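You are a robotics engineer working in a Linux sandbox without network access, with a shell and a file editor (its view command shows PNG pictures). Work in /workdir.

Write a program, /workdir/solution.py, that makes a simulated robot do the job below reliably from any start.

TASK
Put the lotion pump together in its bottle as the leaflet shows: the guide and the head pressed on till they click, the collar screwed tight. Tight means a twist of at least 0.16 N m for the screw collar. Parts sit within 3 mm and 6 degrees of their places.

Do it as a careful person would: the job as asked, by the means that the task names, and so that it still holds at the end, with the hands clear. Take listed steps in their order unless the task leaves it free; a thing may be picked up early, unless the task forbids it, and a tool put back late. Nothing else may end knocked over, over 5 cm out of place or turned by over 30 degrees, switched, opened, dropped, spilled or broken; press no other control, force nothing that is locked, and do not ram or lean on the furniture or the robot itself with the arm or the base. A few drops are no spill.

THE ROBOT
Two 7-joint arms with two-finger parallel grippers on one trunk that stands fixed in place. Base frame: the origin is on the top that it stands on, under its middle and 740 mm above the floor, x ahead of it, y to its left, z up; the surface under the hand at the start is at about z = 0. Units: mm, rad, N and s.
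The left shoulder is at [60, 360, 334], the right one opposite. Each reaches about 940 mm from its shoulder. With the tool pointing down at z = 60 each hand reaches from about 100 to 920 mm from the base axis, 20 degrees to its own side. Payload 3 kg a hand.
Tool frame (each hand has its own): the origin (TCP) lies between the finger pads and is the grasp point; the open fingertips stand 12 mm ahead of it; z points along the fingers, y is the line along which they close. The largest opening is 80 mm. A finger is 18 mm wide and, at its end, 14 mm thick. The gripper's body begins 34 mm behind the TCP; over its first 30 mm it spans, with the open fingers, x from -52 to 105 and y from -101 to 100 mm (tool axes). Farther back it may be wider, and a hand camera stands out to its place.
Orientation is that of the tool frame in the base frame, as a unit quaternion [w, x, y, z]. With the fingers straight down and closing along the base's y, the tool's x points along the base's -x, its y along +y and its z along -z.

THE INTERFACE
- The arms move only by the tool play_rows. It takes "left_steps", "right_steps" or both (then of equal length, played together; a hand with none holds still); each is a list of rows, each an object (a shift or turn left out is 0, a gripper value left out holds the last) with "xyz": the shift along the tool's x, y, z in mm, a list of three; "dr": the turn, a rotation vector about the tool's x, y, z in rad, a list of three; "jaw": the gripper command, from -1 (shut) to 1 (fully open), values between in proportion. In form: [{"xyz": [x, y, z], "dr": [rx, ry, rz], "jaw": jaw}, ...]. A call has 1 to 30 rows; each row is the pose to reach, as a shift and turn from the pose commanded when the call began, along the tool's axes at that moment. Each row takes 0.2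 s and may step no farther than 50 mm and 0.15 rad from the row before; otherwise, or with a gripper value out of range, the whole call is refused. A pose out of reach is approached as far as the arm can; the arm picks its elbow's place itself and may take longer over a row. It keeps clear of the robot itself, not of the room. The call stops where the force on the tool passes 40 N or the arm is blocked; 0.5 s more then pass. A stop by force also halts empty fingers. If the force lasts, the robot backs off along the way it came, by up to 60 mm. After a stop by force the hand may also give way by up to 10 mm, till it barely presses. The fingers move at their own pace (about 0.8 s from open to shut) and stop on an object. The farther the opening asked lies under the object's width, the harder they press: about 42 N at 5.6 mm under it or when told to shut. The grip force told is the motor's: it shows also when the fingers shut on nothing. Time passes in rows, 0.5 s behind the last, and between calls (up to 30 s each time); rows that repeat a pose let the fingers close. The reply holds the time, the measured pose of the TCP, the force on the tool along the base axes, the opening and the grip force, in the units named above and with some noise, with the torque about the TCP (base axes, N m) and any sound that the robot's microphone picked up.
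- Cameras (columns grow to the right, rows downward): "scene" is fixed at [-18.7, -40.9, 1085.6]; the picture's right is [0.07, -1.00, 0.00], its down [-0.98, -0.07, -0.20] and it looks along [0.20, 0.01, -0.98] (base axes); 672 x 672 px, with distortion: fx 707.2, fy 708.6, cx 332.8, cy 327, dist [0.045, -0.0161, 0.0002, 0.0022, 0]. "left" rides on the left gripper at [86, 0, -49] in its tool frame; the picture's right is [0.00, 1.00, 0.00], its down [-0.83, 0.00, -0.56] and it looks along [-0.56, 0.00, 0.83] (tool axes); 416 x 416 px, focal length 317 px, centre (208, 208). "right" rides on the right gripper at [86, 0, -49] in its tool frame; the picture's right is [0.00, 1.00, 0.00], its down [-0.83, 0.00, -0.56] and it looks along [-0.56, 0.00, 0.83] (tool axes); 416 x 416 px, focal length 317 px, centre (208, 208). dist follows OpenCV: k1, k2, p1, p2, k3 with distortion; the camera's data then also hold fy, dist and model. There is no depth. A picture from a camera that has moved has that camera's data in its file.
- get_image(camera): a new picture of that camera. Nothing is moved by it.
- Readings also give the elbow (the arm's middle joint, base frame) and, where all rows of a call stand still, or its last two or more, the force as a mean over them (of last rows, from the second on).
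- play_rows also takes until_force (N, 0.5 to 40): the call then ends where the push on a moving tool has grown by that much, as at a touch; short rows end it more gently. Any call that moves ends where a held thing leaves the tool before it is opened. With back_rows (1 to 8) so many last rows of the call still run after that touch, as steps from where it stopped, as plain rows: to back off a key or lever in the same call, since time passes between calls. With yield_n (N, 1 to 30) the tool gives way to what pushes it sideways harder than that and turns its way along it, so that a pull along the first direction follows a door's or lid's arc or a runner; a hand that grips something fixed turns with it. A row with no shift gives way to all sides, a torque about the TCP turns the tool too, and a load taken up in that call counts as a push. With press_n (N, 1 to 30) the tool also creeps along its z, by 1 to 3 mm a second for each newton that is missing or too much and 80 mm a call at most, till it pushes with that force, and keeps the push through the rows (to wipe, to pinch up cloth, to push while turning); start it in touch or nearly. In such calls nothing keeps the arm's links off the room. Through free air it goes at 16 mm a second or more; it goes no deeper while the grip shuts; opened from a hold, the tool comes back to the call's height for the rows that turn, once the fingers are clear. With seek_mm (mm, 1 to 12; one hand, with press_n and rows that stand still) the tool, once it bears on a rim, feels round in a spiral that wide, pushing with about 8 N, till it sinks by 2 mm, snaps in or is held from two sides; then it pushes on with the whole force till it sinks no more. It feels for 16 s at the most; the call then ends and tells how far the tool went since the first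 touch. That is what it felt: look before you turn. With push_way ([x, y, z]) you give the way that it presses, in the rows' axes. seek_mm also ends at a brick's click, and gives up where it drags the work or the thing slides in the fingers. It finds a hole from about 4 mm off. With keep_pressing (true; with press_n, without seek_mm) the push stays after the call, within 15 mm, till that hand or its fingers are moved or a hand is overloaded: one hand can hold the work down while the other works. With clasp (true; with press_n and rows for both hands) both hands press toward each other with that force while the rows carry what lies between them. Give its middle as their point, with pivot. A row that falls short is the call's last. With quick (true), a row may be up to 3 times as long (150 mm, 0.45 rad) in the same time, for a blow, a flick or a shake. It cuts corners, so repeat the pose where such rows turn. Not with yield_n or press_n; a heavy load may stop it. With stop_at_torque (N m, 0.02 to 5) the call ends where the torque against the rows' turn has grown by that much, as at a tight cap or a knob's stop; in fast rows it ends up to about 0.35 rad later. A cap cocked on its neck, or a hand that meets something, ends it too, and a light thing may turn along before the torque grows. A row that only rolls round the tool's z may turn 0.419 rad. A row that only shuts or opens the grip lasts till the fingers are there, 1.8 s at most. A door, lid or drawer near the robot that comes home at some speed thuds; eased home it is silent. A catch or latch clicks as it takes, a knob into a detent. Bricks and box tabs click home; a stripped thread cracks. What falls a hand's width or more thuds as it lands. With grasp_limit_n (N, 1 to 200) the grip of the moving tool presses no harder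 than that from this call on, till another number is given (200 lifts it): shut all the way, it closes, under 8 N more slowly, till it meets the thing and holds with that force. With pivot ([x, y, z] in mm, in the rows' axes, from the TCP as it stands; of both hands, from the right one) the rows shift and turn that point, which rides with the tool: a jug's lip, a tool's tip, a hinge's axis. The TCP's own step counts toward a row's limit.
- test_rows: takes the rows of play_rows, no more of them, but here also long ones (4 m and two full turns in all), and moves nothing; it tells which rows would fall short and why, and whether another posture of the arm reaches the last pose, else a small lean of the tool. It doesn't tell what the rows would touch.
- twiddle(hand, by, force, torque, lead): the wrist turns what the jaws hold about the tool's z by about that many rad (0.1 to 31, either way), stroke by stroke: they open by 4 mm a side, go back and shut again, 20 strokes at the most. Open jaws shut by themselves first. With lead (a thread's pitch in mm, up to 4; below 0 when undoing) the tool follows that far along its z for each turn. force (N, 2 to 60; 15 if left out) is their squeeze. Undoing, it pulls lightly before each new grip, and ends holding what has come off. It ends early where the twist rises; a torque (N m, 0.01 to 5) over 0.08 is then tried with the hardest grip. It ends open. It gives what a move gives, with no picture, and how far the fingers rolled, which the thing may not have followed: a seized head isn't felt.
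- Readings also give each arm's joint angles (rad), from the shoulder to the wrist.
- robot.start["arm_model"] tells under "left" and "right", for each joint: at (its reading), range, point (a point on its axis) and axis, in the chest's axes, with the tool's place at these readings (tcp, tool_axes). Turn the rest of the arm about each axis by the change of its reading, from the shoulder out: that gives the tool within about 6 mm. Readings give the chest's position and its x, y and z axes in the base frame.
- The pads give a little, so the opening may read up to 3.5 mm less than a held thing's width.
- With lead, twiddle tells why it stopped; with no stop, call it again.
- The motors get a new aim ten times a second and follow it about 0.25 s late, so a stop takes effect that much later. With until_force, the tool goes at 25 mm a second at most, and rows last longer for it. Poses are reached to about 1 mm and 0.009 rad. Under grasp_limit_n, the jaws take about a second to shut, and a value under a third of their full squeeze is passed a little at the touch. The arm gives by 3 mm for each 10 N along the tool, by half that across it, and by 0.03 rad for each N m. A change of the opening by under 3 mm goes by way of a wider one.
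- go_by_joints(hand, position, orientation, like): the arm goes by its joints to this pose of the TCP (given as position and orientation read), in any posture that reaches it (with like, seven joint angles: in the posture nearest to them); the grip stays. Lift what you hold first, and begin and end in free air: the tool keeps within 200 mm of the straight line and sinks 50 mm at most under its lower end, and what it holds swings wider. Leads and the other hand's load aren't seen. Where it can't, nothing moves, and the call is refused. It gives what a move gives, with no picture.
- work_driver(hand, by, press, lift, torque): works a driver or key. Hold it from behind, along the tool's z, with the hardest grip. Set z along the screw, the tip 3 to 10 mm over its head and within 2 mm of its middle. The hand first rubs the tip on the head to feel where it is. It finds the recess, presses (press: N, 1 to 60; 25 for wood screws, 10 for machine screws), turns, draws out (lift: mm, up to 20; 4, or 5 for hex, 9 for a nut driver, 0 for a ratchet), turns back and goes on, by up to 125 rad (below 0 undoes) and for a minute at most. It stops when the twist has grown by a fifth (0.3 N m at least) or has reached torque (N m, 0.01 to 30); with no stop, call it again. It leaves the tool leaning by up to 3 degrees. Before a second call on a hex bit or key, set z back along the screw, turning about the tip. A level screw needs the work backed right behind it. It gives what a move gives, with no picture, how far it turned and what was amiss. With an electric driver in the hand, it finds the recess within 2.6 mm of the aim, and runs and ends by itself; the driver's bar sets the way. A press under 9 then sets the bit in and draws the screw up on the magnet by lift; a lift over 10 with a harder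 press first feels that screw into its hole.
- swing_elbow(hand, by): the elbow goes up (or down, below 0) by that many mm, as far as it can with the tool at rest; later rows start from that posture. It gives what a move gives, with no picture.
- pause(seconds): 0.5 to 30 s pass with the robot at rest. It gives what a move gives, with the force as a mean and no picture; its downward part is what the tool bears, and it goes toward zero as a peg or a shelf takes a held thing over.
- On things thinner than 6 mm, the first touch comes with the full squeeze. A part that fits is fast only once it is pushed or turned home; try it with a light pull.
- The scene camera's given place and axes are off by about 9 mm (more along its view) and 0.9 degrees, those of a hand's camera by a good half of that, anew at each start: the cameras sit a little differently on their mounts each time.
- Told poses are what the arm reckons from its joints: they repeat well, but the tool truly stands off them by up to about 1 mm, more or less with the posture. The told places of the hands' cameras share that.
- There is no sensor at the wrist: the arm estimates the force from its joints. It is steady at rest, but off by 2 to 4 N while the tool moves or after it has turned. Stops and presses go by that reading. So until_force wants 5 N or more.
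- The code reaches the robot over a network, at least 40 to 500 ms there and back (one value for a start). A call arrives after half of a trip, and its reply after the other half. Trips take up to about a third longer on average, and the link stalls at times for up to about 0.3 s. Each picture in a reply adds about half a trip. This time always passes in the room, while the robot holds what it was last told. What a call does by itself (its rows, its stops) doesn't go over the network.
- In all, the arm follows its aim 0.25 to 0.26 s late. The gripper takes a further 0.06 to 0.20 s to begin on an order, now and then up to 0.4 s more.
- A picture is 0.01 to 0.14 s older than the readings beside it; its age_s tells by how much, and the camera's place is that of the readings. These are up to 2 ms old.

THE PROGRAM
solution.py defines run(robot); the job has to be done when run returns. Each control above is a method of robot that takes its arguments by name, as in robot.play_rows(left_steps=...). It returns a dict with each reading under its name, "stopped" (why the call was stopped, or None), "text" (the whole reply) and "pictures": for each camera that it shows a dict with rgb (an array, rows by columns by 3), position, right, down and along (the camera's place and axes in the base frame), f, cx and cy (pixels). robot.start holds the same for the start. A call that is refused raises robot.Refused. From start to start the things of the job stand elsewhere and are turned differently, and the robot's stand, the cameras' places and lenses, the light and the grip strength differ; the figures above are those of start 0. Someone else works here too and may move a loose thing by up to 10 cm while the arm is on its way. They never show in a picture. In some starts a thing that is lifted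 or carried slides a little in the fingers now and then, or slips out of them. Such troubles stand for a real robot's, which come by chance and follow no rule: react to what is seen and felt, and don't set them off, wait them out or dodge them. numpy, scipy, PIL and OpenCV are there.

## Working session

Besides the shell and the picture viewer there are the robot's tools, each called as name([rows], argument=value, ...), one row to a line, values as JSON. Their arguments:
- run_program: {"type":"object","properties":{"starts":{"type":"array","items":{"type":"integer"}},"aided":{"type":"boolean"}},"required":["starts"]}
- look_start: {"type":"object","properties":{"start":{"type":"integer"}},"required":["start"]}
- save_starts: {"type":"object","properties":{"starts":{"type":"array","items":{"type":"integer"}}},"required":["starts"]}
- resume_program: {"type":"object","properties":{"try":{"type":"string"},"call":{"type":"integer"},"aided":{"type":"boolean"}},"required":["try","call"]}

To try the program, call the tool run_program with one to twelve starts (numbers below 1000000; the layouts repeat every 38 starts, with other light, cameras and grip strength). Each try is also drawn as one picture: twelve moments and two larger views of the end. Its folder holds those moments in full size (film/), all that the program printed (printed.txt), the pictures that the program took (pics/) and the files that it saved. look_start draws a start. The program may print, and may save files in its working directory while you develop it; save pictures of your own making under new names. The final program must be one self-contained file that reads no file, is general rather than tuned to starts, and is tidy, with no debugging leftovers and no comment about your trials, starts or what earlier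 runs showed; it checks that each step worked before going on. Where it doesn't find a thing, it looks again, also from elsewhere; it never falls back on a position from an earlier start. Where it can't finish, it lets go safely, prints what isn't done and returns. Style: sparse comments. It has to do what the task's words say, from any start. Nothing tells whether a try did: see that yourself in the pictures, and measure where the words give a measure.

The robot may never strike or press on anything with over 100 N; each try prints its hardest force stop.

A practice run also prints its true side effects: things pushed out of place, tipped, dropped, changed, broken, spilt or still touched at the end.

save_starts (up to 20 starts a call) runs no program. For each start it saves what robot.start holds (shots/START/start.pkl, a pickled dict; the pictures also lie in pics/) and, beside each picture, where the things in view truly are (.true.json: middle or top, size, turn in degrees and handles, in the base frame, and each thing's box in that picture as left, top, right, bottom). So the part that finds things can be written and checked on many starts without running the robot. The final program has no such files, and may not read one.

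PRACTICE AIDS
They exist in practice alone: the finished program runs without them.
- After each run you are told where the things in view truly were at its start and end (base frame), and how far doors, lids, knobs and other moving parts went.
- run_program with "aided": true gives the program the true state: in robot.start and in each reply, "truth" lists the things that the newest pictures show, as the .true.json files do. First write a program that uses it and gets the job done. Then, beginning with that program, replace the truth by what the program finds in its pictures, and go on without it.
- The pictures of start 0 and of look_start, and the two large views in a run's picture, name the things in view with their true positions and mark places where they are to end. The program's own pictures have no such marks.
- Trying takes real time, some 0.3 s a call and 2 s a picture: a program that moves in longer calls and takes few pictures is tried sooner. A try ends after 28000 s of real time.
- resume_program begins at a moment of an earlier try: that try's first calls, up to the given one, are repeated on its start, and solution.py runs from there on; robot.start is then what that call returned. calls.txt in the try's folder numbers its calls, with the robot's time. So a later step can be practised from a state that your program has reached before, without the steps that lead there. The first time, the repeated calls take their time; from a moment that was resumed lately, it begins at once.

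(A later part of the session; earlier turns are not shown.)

```bash
cd /workdir && cat src/60_arm.py src/70_rig.py
```

```text
# Moving

class Arm:
    def __init__(self, rig, side):
        self.rig, self.side = rig, side
        self.chain = Chain(rig.reply['arm_model'][side], rig.reply['chest position'])
        self.outward = np.sign(self.chain.shoulder[1])
        self.rest = np.array([-0.4 * self.outward, -0.7, 0.9 * self.outward, 2.1, 0, 1.5, 0]) * self.chain.signs
        self.mount, self.aim, self.haven = CAMERA, self.T, self.T
        self.part = self.held = self.source = None

    def read(self, name):
        return np.array(self.rig.reply[f'{self.side}_{name}'])

    @property
    def q(self):
        return self.read('joint angles')

    @property
    def opening(self):
        return float(self.read('opening'))

    @property
    def twist(self):
        return self.read('torque')[2]

    @property
    def T(self):
        return pose(Rotation.from_quat(np.roll(self.read('orientation'), -1)).as_matrix(), self.read('position'))

    @property
    def tip(self):
        """The fingers and what they hold, as spheres."""
        load = np.pad(apply(self.held, SHAPES[self.part].corners), ((0, 0), (0, 1))) if self.part else np.zeros((0, 4))
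        return np.vstack([fingers(self.opening), load])

    def as_solids(self, q):
        upper, fore, _, tool = self.chain.frames(q)
        hinge = pose(about(2, q[0] * self.chain.signs[0]) @ about(0, np.pi / 2), self.chain.shoulder)
        return ([cylinder(100, 130, 390, *self.chain.shoulder[:2])] + placed(hinge, [cylinder(100, -165, 165)])
                + placed(upper, [cylinder(105, -316, 0, -82.5), box(-110, 90, -140, 140, -90, 90)])
                + placed(fore, [box(-90, 90, -150, 150, -384, 90)]) + placed(tool, [box(-90, 140, -135, 135, -320, 40)]))

    def clearance(self, q, solids, tip):
        upper, fore, _, tool = self.chain.frames(q)
        hand = np.vstack([PALM, tip])
        room = np.minimum.reduce([gap(solids, tool, hand), gap(solids, fore, WRIST) - 5, gap(solids, upper, ELBOW) - 5])
        hinge = about(2, q[..., 0] * self.chain.signs[0])[..., None, :, 1]
        body = np.concatenate([carried(upper, SHOULDER), self.chain.shoulder + hinge * [[-70], [70]]], -2)
        near = np.concatenate([carried(tool, hand), carried(fore, WRIST[:5])], -2)
        sizes = np.r_[hand[:, 3], WRIST[:5, 3]][:, None] + np.r_[SHOULDER[:, 3], 62, 62]
        return np.minimum(room, (norm(near[..., None, :] - body[..., None, :, :]) - sizes).min((-1, -2)) - 15)

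    def strain(self, q):
        """How awkward postures are: twisted, or close to a limit or a singularity."""
        slack = np.maximum(np.minimum(q - self.chain.low, self.chain.high - q) * [1, 1, 1, 2, 1, 1, 1] - 0.06, 1e-4)
        return (0.12 * q[..., 2] ** 2 + 0.08 * q[..., 4] ** 2 + (0.08 / slack).max(-1)
                + 4 * np.maximum(1.05 - q[..., 3], 0) + 0.5 * np.maximum(np.abs(q[..., 1]) - 1, 0)
                + 6 * np.maximum(np.abs(q[..., 0] + q[..., 2]) - 2.8, 0))

    def plan(self, paths, solids, tip, margin=0.7, keep=5):
        """For each short path of tool poses, the best posture to begin it in and its cost."""
        paths = np.asarray(paths)
        postures, costs = np.zeros((len(paths), 7)), np.full(len(paths), np.inf)
        q, index = self.chain.postures(paths[:, 0])
        travel = 0.12 * np.abs(q - self.q).max(-1, initial=0)
        order = np.lexsort((self.strain(q) + travel, index))
        rank = np.arange(len(order)) - np.searchsorted(index[order], index[order])
        order = order[np.isin(rank, [0, 2, 5, 9, 14, 20, 28, 38][:keep])]
        first, index, travel = q[order], index[order], travel[order]
        q, worst = first, np.zeros(len(first))
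        for step in range(paths.shape[1]):
            if step:
                q = self.chain.follow(q, paths[index, step])
            worst = np.maximum(worst, self.strain(q))
            fine = worst < 4
            fine[fine] = self.clearance(q[fine], solids, tip) > (margin if step else max(margin, 6))
            q, first, index, travel, worst = (v[fine] for v in (q, first, index, travel, worst))
        for k in np.argsort(-worst - travel):
            postures[index[k]], costs[index[k]] = first[k], worst[k] + travel[k]
        return postures, costs

    def can_slide(self, poses, solids):
        """Which of the nearby poses the tool can move to from where it is."""
        q = self.chain.follow(np.tile(self.q, (len(poses), 1)), poses, 5)
        fine = self.strain(q) < 5
        fine[fine] = self.clearance(q[fine], solids, self.tip) > 6
        return fine

    def route(self, goal, solids):
        """Postures leading to the goal, clear all the way: straight, or through two growing trees."""
        start, tip = self.q, self.tip
        ends = self.clearance(np.array([start, goal]), solids, tip)

        def free(a, b):
            q = np.linspace(a, b, int(np.abs(b - a).max() / 0.03) + 3)
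            leeway = ends - 2 + 100 * np.abs(q[:, None] - [start, goal]).max(-1)
            return (self.clearance(q, solids, tip) > np.minimum(22, leeway.min(-1))).all()

        if free(start, goal):
            return [goal]
        trees = [[[start]], [[goal]]]
        for tree in trees:
            T = self.chain.tool(tree[0][0])
            for way in (EZ, -T[:3, 2], unit(EZ + EX)):
                path = tree[0]
                for rise in (40, 90, 150):
                    q = self.chain.follow(path[-1], shift(*way * rise) @ T, 5)
                    if not (self.chain.slack(q) > 0.03 and free(path[-1], q)):
                        break
                    path = path + [q]
                    tree.append(path)
        pairs = sorted(itertools.product(*trees), key=lambda pair: len(pair[0] + pair[1]))
        found = next((a + b[::-1] for a, b in pairs if free(a[-1], b[-1])), None)
        for attempt in range(600):
            if found:
                break
            aim = start + (goal - start) * self.rig.chance.random() + self.rig.chance.normal(0, 0.3 + attempt / 500, 7)
            aim = aim.clip(self.chain.low + 0.1, self.chain.high - 0.1)
            reached = []
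            for tree in trees:
                path = min(tree, key=lambda p: norm(p[-1] - aim))
                short = path[-1] + 0.4 * (aim - path[-1])
                if free(path[-1], aim):
                    reached.append(path + [aim])
                    tree.append(path + [aim])
                elif free(path[-1], short):
                    tree.append(path + [short])
            if len(reached) == 2:
                found = reached[0] + reached[1][-2::-1]
        if not found:
            raise Trouble('no clear way for the arm')
        kept = [0]
        while kept[-1] < len(found) - 1:
            here = kept[-1]
            kept.append(next(k for k in range(len(found) - 1, here, -1) if k == here + 1 or free(found[here], found[k])))
        return [found[k] for k in kept[1:]]

    def go(self, goal, solids):
        if np.abs(goal - self.q).max() > 0.004:
            for q in self.route(goal, solids):
                self.swing(q)
        self.haven = self.aim

    def swing(self, goal):
        """A straight move in joint space, in legs short enough for the robot to take them as they are."""
        line = self.chain.tool(np.linspace(self.q, goal, 21))[:, :3, 3]
        if (norm(line - np.linspace(line[0], line[-1], 21)).max() > 120
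                or line[:, 2].min() < min(line[0, 2], line[-1, 2]) - 30):
            self.swing((self.q + goal) / 2)
            return self.swing(goal)
        T = self.chain.tool(goal)
        try:
            reply = self.rig.call('go_by_joints', hand=self.side, position=T[:3, 3].tolist(), like=goal.tolist(),
                                  orientation=np.roll(Rotation.from_matrix(T[:3, :3]).as_quat(), 1).tolist())
        except Trouble:
            if np.abs(goal - self.q).max() > 0.5:
                self.swing((self.q + goal) / 2)
                return self.swing(goal)
            return self.move(T)
        self.aim = self.haven = T
        if reply['stopped']:
            self.aim, self.haven = self.T, shift(z=30) @ self.T
            raise Trouble(f"a move was stopped ({reply['stopped']})")

    def play(self, rows, **options):
        return self.rig.call('play_rows', **{f'{self.side}_steps': rows}, **options)

    def rows(self, T, stride=20, pace=0.12):
        step = inv(self.aim) @ T
        d, w = step[:3, 3], turn_of(step[:3, :3])
        count = min(int(max(norm(d) / stride, norm(w) / pace)) + 1, 30)
        return [{'xyz': (d * k / count).tolist(), 'dr': (w * k / count).tolist()} for k in range(1, count + 1)]

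    def can_reach(self, T):
        return 'fall short' not in self.rig.call('test_rows', **{f'{self.side}_steps': self.rows(T)})['text']

    def move(self, T, stride=20, pace=0.12, **stops):
        """A straight move of the tool to the pose T; tells whether one of the stops ended it."""
        reply = self.play(self.rows(T, stride, pace), **stops)
        miss, short = self.T[:3, 3] - T[:3, 3], 'out of reach' in reply['text']
        self.aim = self.T if reply['stopped'] or short else shift(*miss[:2] / 4) @ T
        if reply['stopped'] and not stops or short and norm(pose_gap(self.T, T)) > 2:
            raise Trouble(f"a move fell short ({reply['stopped'] or 'out of reach'})")
        return bool(reply['stopped'])

    def lift(self, height, stride=20):
        self.move(shift(z=height) @ self.aim, stride)

    def grip(self, opening):
        self.play([{'jaw': float(np.clip(opening / 40 - 1, -1, 1))}])
        return self.opening


# Looking round. A lookout is a camera place, yaw and lean for the left arm; the right arm mirrors it.

LOOKOUTS = [((330, 520, 470), 0.9, 0.62), ((450, 400, 470), 0, 0.55), ((485, 120, 470), -0.2, 0.45), ((320, 270, 450), 0.9, 0.6),
            ((290, 50, 430), -1.3, 0.55), ((140, 140, 440), -1.6, 0.75), ((200, 60, 420), -0.6, 0.95)]
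UNSEEN = [box(-100, 800, -850, 850, 0, 200), box(480, 800, -850, 850, 0, 275)]
EASIEST_FIRST = FIXTURES + ('bottle', 'collar', 'head', 'tube', 'plunger', 'barrel', 'guide', 'spring', 'ball')


class Rig:
    """The robot together with what it knows of the table."""

    def __init__(self, robot):
        self.robot, self.reply, self.heard = robot, robot.start, []
        self.chance = np.random.default_rng(0)
        self.arms = [Arm(self, 'left'), Arm(self, 'right')]
        self.scene, self.leads, self.stack = Scene(), {}, ['holder']
        self.busy, self.surveys, self.tried = None, 0, []

    def call(self, name, **arguments):
        try:
            reply = getattr(self.robot, name)(**arguments)
        except self.robot.Refused as refusal:
            raise Trouble(f'{name} was refused ({refusal})') from None
        self.reply = {**self.reply, **reply}
        self.heard += [sound for sound in ('pop', 'snap') if sound in str(reply.get('heard'))]
        for arm in self.arms:
            if arm.part and arm.opening < 4:
                name, arm.part = arm.part, None
                raise Trouble(f'the {name} slipped out of the fingers')
        return reply

    def other(self, arm):
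        return self.arms[arm is self.arms[0]]

    def obstacles(self, arm, but=()):
        return ROOM + self.scene.solids(but) + self.other(arm).as_solids(self.other(arm).rest)

    def wake(self):
        for arm in self.arms:
            x, y, z = arm.T[:3, 3]
            arm.move(pose(arm.T[:3, :3], (min(x, 650), y, max(z, 400))), 45)
        for arm in self.arms:
            arm.go(arm.rest, ROOM + UNSEEN + self.other(arm).as_solids(self.other(arm).q))

    def park(self):
        if self.busy:
            self.busy.go(self.busy.rest, self.obstacles(self.busy))
            self.busy = None

    def take_up(self, arm):
        """One arm works at a time while the other waits at rest."""
        if self.busy is not arm:
            self.park()
            self.busy = arm

    def go(self, arm, q, also=()):
        self.take_up(arm)
        arm.go(q, self.obstacles(arm) + list(also))

    def look(self, arm):
        view = View(arm, self.call('get_image', camera=arm.side)['pictures'][arm.side], arm.opening)
        if arm.part:
            view.hand += placed(view.tool @ arm.held, SHAPES[arm.part].solids)
        return view

    def tour(self, arm):
        """Pictures of the table from all lookouts, which shift and sink on later tours."""
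        views = []
        for place, yaw, lean in LOOKOUTS:
            stray = self.chance.uniform(-1, 1, (12, 4)) * [45, 45, 60, 0.4] - [0, 0, 40, 0]
            stray[0] *= self.surveys > 1
            R = pointing(yaw * arm.outward + stray[:, 3], lean)
            tools = pose(R, np.multiply(place, (1, arm.outward, 1)) + stray[:, :3] - R @ CAMERA[:3, 3])
            postures, costs = arm.plan(tools[:, None], self.obstacles(arm) + UNSEEN, arm.tip, margin=15, keep=8)
            if costs.min() < np.inf:
                self.go(arm, postures[np.argmax(costs < np.inf)], UNSEEN)
                views.append(self.look(arm))
        if not self.surveys:
            arm.grip(25)
            views.append(self.look(arm))
            arm.grip(80)
        return views

    def survey(self):
        """Looks over the whole table and finds everything on it anew."""
        self.park()
        views = [view for arm in self.arms for view in self.tour(arm)]
        if not self.surveys:
            calibrate(views)
        self.surveys += 1
        before, self.scene.where = self.scene.where, {}
        for name in EASIEST_FIRST:
            if name in self.stack[1:] or name in [arm.part for arm in self.arms]:
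                continue
            poses, scores = self.scene.search(name, views)
            self.scene.where[name] = poses[0]
            self.leads[name] = varied(SHAPES[name], poses[scores >= min(scores[0], 0.5 * scores[0])], 4)
            if name in FIXTURES:
                self.scene.where[name] = self.scene.refine(name, poses[0], views)
            if name == 'holder':
                for part in self.stack[1:]:
                    self.scene.where[part] = self.scene.where[name] @ inv(before[name]) @ before[part]

    def look_from(self, R, eyes, costs, count):
        """Pictures from the cheapest camera places that differ enough in their way of looking."""
        tools, rays, views = pose(R, eyes - R @ CAMERA[:3, 3]), R @ CAMERA[:3, 2], []
        plans = [arm.plan(tools[:, None], self.obstacles(arm), arm.tip, margin=15) for arm in self.arms]
        costs = costs + np.array([cost for _, cost in plans])
        for _ in range(count):
            side, k = np.unravel_index(np.argmin(costs + [[0.4 * (arm is not self.busy)] for arm in self.arms]), costs.shape)
            if costs[side, k] == np.inf:
                raise Trouble('there is no place to look from')
            costs[:, rays @ rays[k] > 0.87] += 5
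            self.go(self.arms[side], plans[side][0][k])
            views.append(self.look(self.arms[side]))
        return views

    def look_at(self, name, T, top=False):
        shape = SHAPES[name]
        yaw, lean, extra = grid(all_round(20), (-0.25, 0.05, 0.3, 0.9, 1.15), (0, 70, 150))
        R = pointing(yaw, lean)
        aim = apply(T, (shape.height - 8) * EZ) if top else shape.centre(T)
        eyes = aim - R @ CAMERA[:3, 2] * (140 + 0.8 * shape.size + extra)[:, None]
        points = apply(T, shape.corners)
        hidden = first_hit(self.scene.solids([name], above=9.5) + POST + ARM_BASES, points, eyes[:, None] - points) < 1
        return self.look_from(R, eyes, extra / 150 + 4 * hidden.mean(-1), 2)

    def inspect(self, name, T):
        """The likeness and pose of a loose part, seen from close to where it is thought to be."""
        shape = SHAPES[name]
        for _ in range(2):
            lead, views = T, self.look_at(name, T)
            poses, scores = self.scene.search(name, views, near=lead, blur=2.5)
            T = self.scene.refine(name, poses[0], views)
            if scores[0] < 0.12 or norm(shape.centre(T) - shape.centre(lead)) < 20:
                break
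            self.scene.where[name] = T
        return scores[0], T

    def locate(self, name):
        sure = 0.17 if SHAPES[name].shiny else 0.3
        for attempt in range(name not in self.scene.where, 4):
            if attempt:
                self.survey()
            finds = []
            for lead in self.leads[name] if attempt else [self.scene.where[name]]:
                finds.append(self.inspect(name, lead))
                if finds[-1][0] > sure:
                    break
            score, T = max(finds, key=lambda find: find[0])
            if score > (sure / 2 if attempt else sure):
                self.scene.where[name] = T
                return
        raise Trouble(f'the {name} is nowhere to be seen')
```

```bash
cd /workdir && cat src/20_solids.py src/30_shapes.py src/80_grasp.py
```

```text
# Obstacles are prisms (pose, half sizes, corner radius); the arm is a set of spheres (x, y, z, radius).

def box(x0, x1, y0, y1, z0, z1):
    return shift((x0 + x1) / 2, (y0 + y1) / 2, (z0 + z1) / 2), np.array([x1 - x0, y1 - y0, z1 - z0]) / 2, 0


def cylinder(radius, z0, z1, x=0, y=0):
    return shift(x, y, (z0 + z1) / 2), np.array([0, 0, z1 - z0]) / 2, radius


def placed(T, solids):
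    return [(T @ S, half, radius) for S, half, radius in solids]


def distance(solids, points, horizon=130):
    """Distance from each point to the nearest solid, capped at the horizon."""
    flat = np.reshape(points, (-1, 3)).T.astype(np.float32, order='C')
    nearest = np.full(flat.shape[1], horizon, np.float32)
    if not flat.size:
        return nearest.reshape(np.shape(points)[:-1])
    low, high = flat.min(1), flat.max(1)
    for T, half, radius in solids:
        if norm(T[:3, 3] - T[:3, 3].clip(low, high)) > norm(half) + radius + horizon:
            continue
        T = T.astype(np.float32)
        x, y, z = np.abs(T[:3, :3].T @ (flat - T[:3, 3:])) - half[:, None].astype(np.float32)
        side = np.sqrt(np.maximum(x, 0) ** 2 + np.maximum(y, 0) ** 2) + np.minimum(np.maximum(x, y), 0) - radius
        d = np.sqrt(np.maximum(side, 0) ** 2 + np.maximum(z, 0) ** 2) + np.minimum(np.maximum(side, z), 0)
        np.minimum(nearest, d, out=nearest)
    return nearest.reshape(np.shape(points)[:-1])


def carried(T, spheres):
    return spheres[:, :3] @ np.swapaxes(T[..., :3, :3], -1, -2) + T[..., None, :3, 3]


def gap(solids, T, spheres):
    return (distance(solids, carried(T, spheres)) - spheres[:, 3]).min(-1)


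TABLE = [box(-150, 800, -850, 850, -200, 0)]
WALLS = [box(725, 1200, -1000, 1000, 0, 1500), box(-600, 800, 880, 1200, 0, 1500), box(-600, 800, -1200, -880, 0, 1500),
         box(-600, 800, -1000, 1000, 900, 1500)]
POST = [cylinder(48, 0, 62), cylinder(30, 0, 90), box(-105, 70, -26, 26, 82, 106), cylinder(24, 0, 1200, -10),
        box(-200, 60, -110, 110, 780, 1200)]
ARM_BASES = [solid for y in (360, -360) for solid in (
    cylinder(70, 0, 390, 60, y), cylinder(88, 0, 150, 56, y), box(-110, 85, y - 108, y + 108, 0, 110))]
KEEP_OFF = [cylinder(55, 0, 66), cylinder(105, 0, 160, 59, 356), cylinder(105, 0, 160, 59, -356),
            cylinder(86, 0, 390, 60, 360), cylinder(86, 0, 390, 60, -360)]
ROOM = TABLE + WALLS + POST + ARM_BASES + KEEP_OFF

PALM = np.array([(0, y, -55, 21) for y in range(-84, 85, 21)] + [(0, y, -90, 23) for y in range(-80, 81, 40)]
                + [(x, y, -39, 5) for x in (-14, 14) for y in range(-96, 97, 16)]
                + [(-48, y, z, 6) for y in (-12, 12) for z in (-47, -75)] + [(-37, 0, -61, 16), (58, 0, -78, 14)]
                + [(92, -7, -61, 20), (92, 7, -61, 20), (-14, -66, -126, 22), (14, -66, -126, 22), (0, 75, -108, 20)]
                + [(0, 0, z, 48) for z in (-140, -195, -250)], float)
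WRIST = np.array([(0, 70, 0, 55), (0, -70, 0, 55), (0, 70, -100, 42), (0, -70, -100, 42), (0, 0, 0, 58),
                  (0, 0, -200, 75), (0, 0, -290, 62)], float)
ELBOW = np.array([(0, 55, 0, 62), (0, -55, 0, 62)], float)
SHOULDER = np.array([(-82.5, 0, -60, 64), (-82.5, 0, -150, 66), (-82.5, 0, -235, 80)], float)


def fingers(opening):
    one = [(x, y, z, 1) for x in (-8, 8) for y in (1, 13) for z in (11, -5)] + [(0, 1, 11, 1), (-8, 1, 3, 1), (8, 1, 3, 1)]
    one += [(-3, 7, 5, 7), (3, 7, 5, 7), (0, 17, -14, 10), (0, 20, -27, 11)]
    return np.array([(x, s * (opening / 2 + y), z, r) for s in (1, -1) for x, y, z, r in one])



def first_hit(solids, origins, rays, swell=0):
    """For each ray, the multiple of it at which it enters a solid; infinite where it enters none."""
    nearest = np.full(np.broadcast_shapes(np.shape(origins), np.shape(rays))[:-1], np.inf)
    for T, half, radius in solids:
        o = np.moveaxis((origins - T[:3, 3]) @ T[:3, :3], -1, 0)
        d = np.moveaxis(rays @ T[:3, :3], -1, 0) + 1e-9
        spans = [(-o[k] / d[k], (half[k] + swell) / np.abs(d[k])) for k in ((2,) if radius else (0, 1, 2))]
        if radius:
            flat = d[0] ** 2 + d[1] ** 2
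            inside = flat * (radius + swell) ** 2 - (o[0] * d[1] - o[1] * d[0]) ** 2
            spans.append((-(o[0] * d[0] + o[1] * d[1]) / flat, np.sign(inside) * np.sqrt(np.abs(inside)) / flat))
        enter = np.maximum.reduce([middle - reach for middle, reach in spans]).clip(0)
        leave = np.minimum.reduce([middle + reach for middle, reach in spans])
        nearest = np.where((enter < leave) & (enter < nearest), enter, nearest)
    return nearest


# An outline is a list of short pieces: centre, direction times length, signed radius, side that it must face.

def ring(radius, height, x=0, y=0, weight=1):
    angle = all_round(int(8 + radius))
    pieces = np.zeros((len(angle), 10))
    pieces[:, :3] = about(2, angle)[:, :, 0] * radius + [x, y, height]
    pieces[:, 3:6] = about(2, angle)[:, :, 1] * radius * angle[1] * weight
    return pieces


def rod(p, q, radius=0, facing=(0, 0, 0), weight=1, count=0):
    step = np.subtract(q, p)
    count = count or int(1 + 0.9 * norm(step) ** 0.55)
    return np.array([[*(p + step * (k + 0.5) / count), *(step * weight / count), r, *facing]
                     for k in range(count) for r in {radius, -radius}])


def wall(radius, low, high, x=0, y=0, weight=1):
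    return rod((x, y, low), (x, y, high), radius, weight=weight)


def loop(corners, weight=1):
    return np.vstack([rod(p, q, weight=weight) for p, q in zip(corners, corners[1:] + corners[:1])])


def frame(x, y, height, weight=1):
    return loop([(-x, -y, height), (x, -y, height), (x, y, height), (-x, y, height)], weight)


def rounded_box(half, height, radius):
    pieces = []
    for a, b, c in ((EX, EY, EZ), (EY, EZ, EX), (EZ, EX, EY)):
        for side in (b + c, b - c, c - b, -b - c):
            ends = [(side + way) * np.subtract(half, radius) + height * EZ for way in (a, -a)]
            pieces.append(rod(*ends, radius, unit(side)))
    return np.vstack(pieces)


class Shape:
    """A thing's solids, visible outline, coloured spots and resting tilts; its origin is the middle of its foot."""

    def __init__(self, solids, outline, spots, tilts=(0,), period=0):
        self.solids, self.pieces, self.period = solids, np.vstack(outline), period
        self.spots = {tone: np.array(points, float)[:, :3] for tone, points in spots.items()}
        self.shiny = 'glinting' in spots
        self.rests = about(0, np.radians(tilts))
        self.hull = np.vstack([apply(T, np.vstack([ring(radius, z)[:, :3] for z in (-half[2], half[2])]) if radius
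                                     else half * list(itertools.product((-1, 1), repeat=3))) for T, half, radius in solids])
        self.corners = np.vstack([apply(T, about(2, all_round(6))[:, :, 0] * radius + half * z if radius
                                        else half * list(itertools.product((-1, 1), (-1, 1), [z])))
                                  for T, half, radius in solids for z in ((-1, 0, 1) if half[2] > 15 else (-1, 1))])
        self.height = self.hull[:, 2].max()
        self.middle = self.height / 2 * EZ
        self.size = norm(self.hull - self.middle).max()

    @staticmethod
    def joined(members):
        solids = [solid for shape, T in members for solid in placed(T, shape.solids)]
        return Shape(solids, [np.c_[apply(T, p[:, :3]), p[:, 3:6] @ T[:3, :3].T, p[:, 6], p[:, 7:] @ T[:3, :3].T]
                              for shape, T in members for p in [shape.pieces]], {})

    def centre(self, poses):
        return poses[..., :3, 3] + poses[..., :3, :3] @ self.middle

    def postures(self):
        """For each resting tilt, poses turned all round with their middle over the origin."""
        for rest in self.rests:
            count = 1 if not self.period and abs(rest[2, 2]) > 0.99 else int(min(14 + self.size / 2, 100))
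            R = about(2, all_round(count)) @ rest
            yield pose(R, -R @ self.middle * [1, 1, 0] - (self.hull @ rest[2]).min() * EZ)

    def outline(self, eyes):
        """Points and directions of the outline as seen from each eye; hidden pieces get no length."""
        centre, along, radius, facing = np.split(self.pieces, [3, 6, 7], axis=1)
        across = np.cross(unit(along), eyes[:, None] - centre)
        near = np.minimum(np.abs(radius) / (norm(across)[..., None] + 1e-9), 1)
        out = np.sign(radius) * np.sqrt(1 - near ** 2) * unit(across) + near * np.cross(unit(across), unit(along))
        points = centre + np.abs(radius) * out
        shown = (near[..., 0] < 1) & ((out * facing).sum(-1) >= 0.7 * norm(facing))
        shown &= np.isinf(first_hit(self.solids, points, eyes[:, None] - points, -0.1)) | (norm(facing) > 0)
        used = shown.any(0)
        return points[:, used], (along * shown[..., None])[:, used]


class MirrorBall(Shape):
    def outline(self, eyes):
        """The ball's rim and the horizon that it reflects."""
        back = unit(eyes - self.middle)[:, None]
        level = unit(self.pieces[:, :3])
        curves = self.middle + self.height / 2 * np.array([unit(np.cross(back, level)), unit(back + level)])
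        along = (np.roll(curves, -1, 2) - np.roll(curves, 1, 2)) / 2
        return np.concatenate(curves, 1), np.concatenate(along, 1)


def axis_spots(*heights):
    return np.outer(heights, EZ)


def board(x, y, pegs):
    return Shape([box(-x, x, -y, y, 0, 9)] + [cylinder(r, 9, top, u, v) for u, v, r, _, top in pegs],
                 [frame(x, y, 9), frame(x, y, 0, 0.5)] + [ring(r, top, u, v) for u, v, *radii, top in pegs for r in radii if r],
                 {'wood': [(u * x, v * y, 9) for u in (-0.9, -0.3, 0.3, 0.9) for v in (-0.9, -0.3, 0.3, 0.9)]},
                 period=2 * np.pi)


SLANT = pose(about(1, -1.08))
SHAPES = {
    'holder': Shape(
        [box(-75, 75, -55, 55, 0, 10), box(-75, -48.5, -55, 55, 0, 38), box(48.5, 75, -55, 55, 0, 38),
         box(-75, 75, -55, -28, 0, 38), box(-75, 75, 28, 55, 0, 38)],
        [frame(75, 55, 38), frame(48.5, 28, 38), frame(75, 55, 10.5), frame(48.5, 28, 10.5)],
        {'green': np.vstack([frame(68, 48, 36)[::3], frame(55, 34, 36)[::3]])}, period=np.pi),
    'large board': board(95, 110, [(-55, -20, 18, 14.2, 39), (10, -20, 8.8, 5, 39)]),
    'small board': board(85, 100, [(-45, 50, 14.3, 10.6, 19.5), (-50, -60, 7, 4, 18.5), (5, -60, 5.6, 0, 22.5)]),
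    'leaflet': Shape(
        placed(SLANT, [box(0, 300, -210, 210, -4, 0)]),
        [loop([apply(SLANT, (v, u, 0)) for v, u in ((0, -210), (0, 210), (300, 210), (300, -210))])],
        {'edgy': apply(SLANT, [(v, u, 0) for v in (30, 60, 90) for u in range(-190, 191, 38)]),
         'green': apply(SLANT, [(20, u, 0) for u in range(-190, -55, 13)])}, period=2 * np.pi),
    'bottle': Shape(
        [box(-47.5, 47.5, -27, 27, 0, 112), cylinder(17.5, 112, 134)],
        [rounded_box((47.5, 27, 55.8), 55.8, 5.5), ring(17.5, 134), ring(14.3, 134), wall(17.5, 113, 133)]
        + [loop([(-35.2, y, 76), (35.2, y, 76), (35.2, y, 86), (-35.2, y, 86)]) for y in (-27, 27)],
        {'edgy': np.vstack([ring(15, 130)[::4, :3], [(x, y, 78) for x in (-30, 0, 30) for y in (-27, 27)]])}, (0, 90), np.pi),
    'barrel': Shape(
        [cylinder(9.3, 0, 8), cylinder(13, 8, 86), cylinder(17.5, 70, 73)],
        [ring(9.3, 0, weight=0.5), ring(13, 8, weight=0.5), wall(13, 8, 70), ring(17.5, 70), ring(17.5, 73), wall(13, 73, 86),
         ring(13, 86), ring(10.7, 86)],
        {'edgy': axis_spots(8, 40, 70, 84)}, (0, 86, 180)),
    'tube': Shape(
        [cylinder(4.5, 0, 65), cylinder(10, 65, 76)],
        [ring(4.5, 0), wall(4.5, 0, 64), ring(10, 65), wall(10, 65, 76), ring(10, 76), ring(7, 76)],
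        {'blue': ring(7, 71)[::4]}, (0, 85, 180)),
    'ball': MirrorBall([cylinder(4.2, 1.9, 10.1), cylinder(0.1, 0, 12)], [ring(8, 0)], {'glinting': axis_spots(7)}),
    'spring': Shape(
        [cylinder(9.25, 0, 40)],
        [ring(9.25, 0.5), ring(7.3, 0, weight=0.5), wall(9.25, 0.5, 39.5), ring(9.25, 39.5), ring(7.3, 40, weight=0.5)],
        {'glinting': np.vstack([ring(4, height)[::3] for height in (4, 14, 26, 36)])}, (0, 90)),
    'plunger': Shape(
        [cylinder(8, 0, 1.3), cylinder(10, 1.3, 12), cylinder(6, 12, 62)],
        [ring(10, 1.3), wall(10, 1.3, 12), ring(10, 12), ring(6, 12), wall(6, 12, 62), ring(6, 62)],
        {'orange': ring(8, 8)[::4]}, (0, 95, 180)),
    'guide': Shape(
        [cylinder(10.2, 0, 8), cylinder(13, 8, 18)],
        [ring(7, 0), ring(10.2, 1, weight=0.5), wall(10.2, 1, 8), ring(13, 8), wall(13, 8, 18), ring(13, 18), ring(6.4, 18)],
        {'edgy': ring(12, 14)[::4]}, (0, 66, 90, 180)),
    'collar': Shape(
        [cylinder(21.4, 0, 21), cylinder(20, 21, 22)],
        [ring(18.5, 0, weight=0.5), ring(21.4, 0), wall(21.4, 0, 21), ring(21.4, 21), ring(13.6, 22)],
        {'dark': ring(16, 12)[::3]}, (0, 90, 180)),
    'head': Shape(
        [cylinder(13, 0, 19), cylinder(16, 19, 22), cylinder(6, 22, 24), box(0, 57, -2.6, 2.6, 16, 21)],
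        [ring(6.3, 0), ring(13, 0), wall(13, 0, 10), ring(16, 19), wall(16, 19, 22), ring(16, 22), rod((17, 0, 18.8), (50, 0, 18.4), 3.8)],
        {'dark': [(-8, 0, 14), (0, 8, 14), (0, -8, 14), (25, 0, 18), (38, 0, 18), (50, 0, 17)]}, (0, 180), 2 * np.pi),
}

# Choosing a hold. A part goes onto another; its foot ends at `seat` and is let go at `release` above the table.
# `slack` is how far short of that it may stop. A grip is a width, its span along the axis and its number of sides.

Part = namedtuple('Part', 'onto seat release slack grips')
PARTS = {
    'bottle': Part('holder', 10, 10, 4, [(54, 50, 106, 2), (35, 114, 134, 24)]),
    'barrel': Part('bottle', 74, 75, 3, [(26, 73, 86, 24), (26, 20, 68, 24)]),
    'tube': Part('barrel', 18, 92, 1.5, [(20, 65, 76, 24), (9, 25, 64, 24)]),
    'ball': Part('barrel', 84, 160, 1.5, [(12, 3, 9, 24)]),
    'spring': Part('barrel', 94, 142, 6, [(18.5, 0, 40, 24)]),
    'plunger': Part('barrel', 134, 137, 4, [(12, 28, 62, 24), (20, 1, 12, 24)]),
    'guide': Part('plunger', 152, 152, 5.5, [(26, 8, 18, 24)]),
    'collar': Part('guide', 128, 137, 4, [(42.8, 0, 21, 24)]),
    'head': Part('plunger', 184, 184, 8, [(32, 15, 22, 24), (26, 0, 15, 24)]),
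}
Hold = namedtuple('Hold', 'cost arm posture grasp way width ends')
SPARE = 11


def raised(T, *heights):
    return np.stack([shift(z=height) @ T for height in heights], -3)


def attitude(T):
    """The cost of a tool's slant: best is a little lean with the camera up."""
    lean = np.arctan2(T[..., 2, 0], -T[..., 2, 2])
    return 0.25 * np.abs(lean - 0.3) + 0.15 * (lean < 0)


def grasps(name, T, solids, goal, goal_solids, grip, fineness):
    """Tool poses in the part's frame (a spin about its axis and the rest), the ways back from them, and their costs."""
    width, low, high, sides = grip
    lean, height, aside = grid(all_round(32) - np.pi, np.linspace(low - 10, high + 10, 31), np.arange(-4, 11, 2))
    G = pose(pointing(0, lean), np.c_[np.where(lean < 0, -aside, aside), 0 * aside, height])
    x, _, z = carried(inv(G), axis_spots(*np.arange(low + 0.25, high, 0.5))).T
    touch = 0.5 * ramp(np.maximum(np.abs(x), np.abs(z - 2)), 9.5, 7).sum(0)
    costs = 5 / (touch + 0.01) + attitude(goal @ G) + 0.03 * np.abs(aside) + 0.002 * (high - height)
    own = SHAPES[name].solids
    jaws, palm = np.vstack([fingers(width + 1), fingers(width + SPARE)]), PALM + [0, 0, 0, 2]
    hand = np.vstack([jaws, palm])
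    fine = touch >= 3.5
    fine[fine] = (gap(own[:3], G[fine], hand) > 0) & (gap(goal_solids, goal @ G[fine], np.vstack([hand, fingers(width - 6)])) > 0.9)
    yaw, k = grid(all_round(sides * fineness if sides > 2 else 2), np.nonzero(fine)[0])
    spins, G, lean, costs = pose(about(2, yaw)), G[k], lean[k], costs[k]
    for obstacles, spheres in ((TABLE, hand[::5]), (solids + placed(T, own[3:]), jaws), (solids, palm)):
        room = (distance(obstacles, carried(T @ spins @ G, spheres), 60) - spheres[:, 3]).min(-1)
        costs = costs + 0.4 * ramp(room, 6, 1) * (obstacles is not TABLE)
        spins, G, lean, yaw, costs = (v[room > 0.9] for v in (spins, G, lean, yaw, costs))
    order = np.argsort(costs)
    best = order[np.unique(np.c_[lean, yaw][order], True, axis=0)[1]]
    spins, G, costs = spins[best], G[best], costs[best]
    slants = np.linspace(-1.2, 1.2, 7)
    ways = about(1, slants) @ -EZ
    paths = (T @ spins @ G)[:, None, None] @ pose(p=ways[:, None] * [[10], [22], [35], [50]])
    room = np.minimum(gap(solids, paths, hand), 4 * gap(placed(T, own), paths, hand[len(jaws) // 2:]))
    costs = (costs + attitude(T @ spins @ G))[:, None] + 0.3 * np.abs(slants) + ramp(room[..., -1], 18, 6)
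    costs[(room < [0.9, 1, 2, 6]).any(-1)] = np.inf
    fine = costs.min(1) < np.inf
    return spins[fine], G[fine], ways[costs.argmin(1)][fine], costs.min(1)[fine]


def misfit(name, ends, seat):
    """The cost of a part's turn about its axis: the bottle must suit the pocket, the nozzle had best run along it."""
    if seat is None:
        heights = carried(ends, SHAPES[name].corners)[..., 2]
        return np.where(heights.min(-1) < -1, np.inf, heights.max(-1) / 15 * (name == 'head'))
    askew = np.abs(ends[..., :3, 0] @ seat[:3, 0]) < 0.999
    return np.where(askew, {'bottle': np.inf, 'head': 1.5}.get(name, 0), 0)


def choose_hold(rig, name, goals, rise, seat=None, fineness=1):
    """The cheapest way for either arm to take the part so that it can also bring it to one of the goals."""
    T, solids, holds = rig.scene.where[name], ROOM + rig.scene.solids([name]), []
    below = TABLE + rig.scene.solids(set(SHAPES) - set(rig.stack))
    for grip in PARTS[name].grips:
        spins, G, ways, costs = grasps(name, T, solids, goals[0], TABLE if seat is None else below, grip, fineness)
        tools, tip = T @ spins @ G, fingers(grip[0] + SPARE)
        for tried in rig.tried:
            costs += 3 * ramp(norm(tools[:, :3, 3] - tried[:3, 3]) / 100 + norm(tools[:, :3, 1:3] - tried[:3, 1:3]).sum(-1), 1.2, 0)
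        paths = np.stack([shift(z=lift) @ tools @ pose(p=back * ways) for lift, back in ((0, 50), (0, 22), (0, 0), (8, 0), (8, 40))], 1)
        for arm in rig.arms:
            obstacles = rig.obstacles(arm, [name])
            postures, taking = arm.plan(paths, obstacles, tip, keep=2 + 3 * fineness)
            fine = np.nonzero(taking < np.inf)[0]
            if not len(fine):
                continue
            kinds, kind = np.unique(G[fine], return_inverse=True, axis=0)
            bringing = arm.plan(raised((goals @ kinds[:, None]).reshape(-1, 4, 4), rise, rise / 2, 0), obstacles, tip, keep=3)[1]
            ends = goals @ inv(spins[fine])[:, None]
            total = (costs + taking)[fine] + (bringing.reshape(len(kinds), -1)[kind] + misfit(name, ends, seat)).min(1)
            k = fine[total.argmin()]
            holds.append(Hold(total.min(), arm, postures[k], spins[k] @ G[k], ways[k], grip[0], ends[total.argmin()]))
    best = min((hold for hold in holds if hold.cost < np.inf), key=lambda hold: hold.cost, default=None)
    return choose_hold(rig, name, goals, rise, seat, 3) if best is None and fineness == 1 else best


def squeezed(held):
    """A part's pose in the hand once the pads have centred it."""
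    axis, foot = held[:3, 2], held[:3, 3]
    level = unit(axis * [1, 0, 1])
    return pose(turn_onto(axis, level) @ held[:3, :3], (foot - axis * (foot @ axis)) * [1, 0, 1] + level * (foot @ axis))
```

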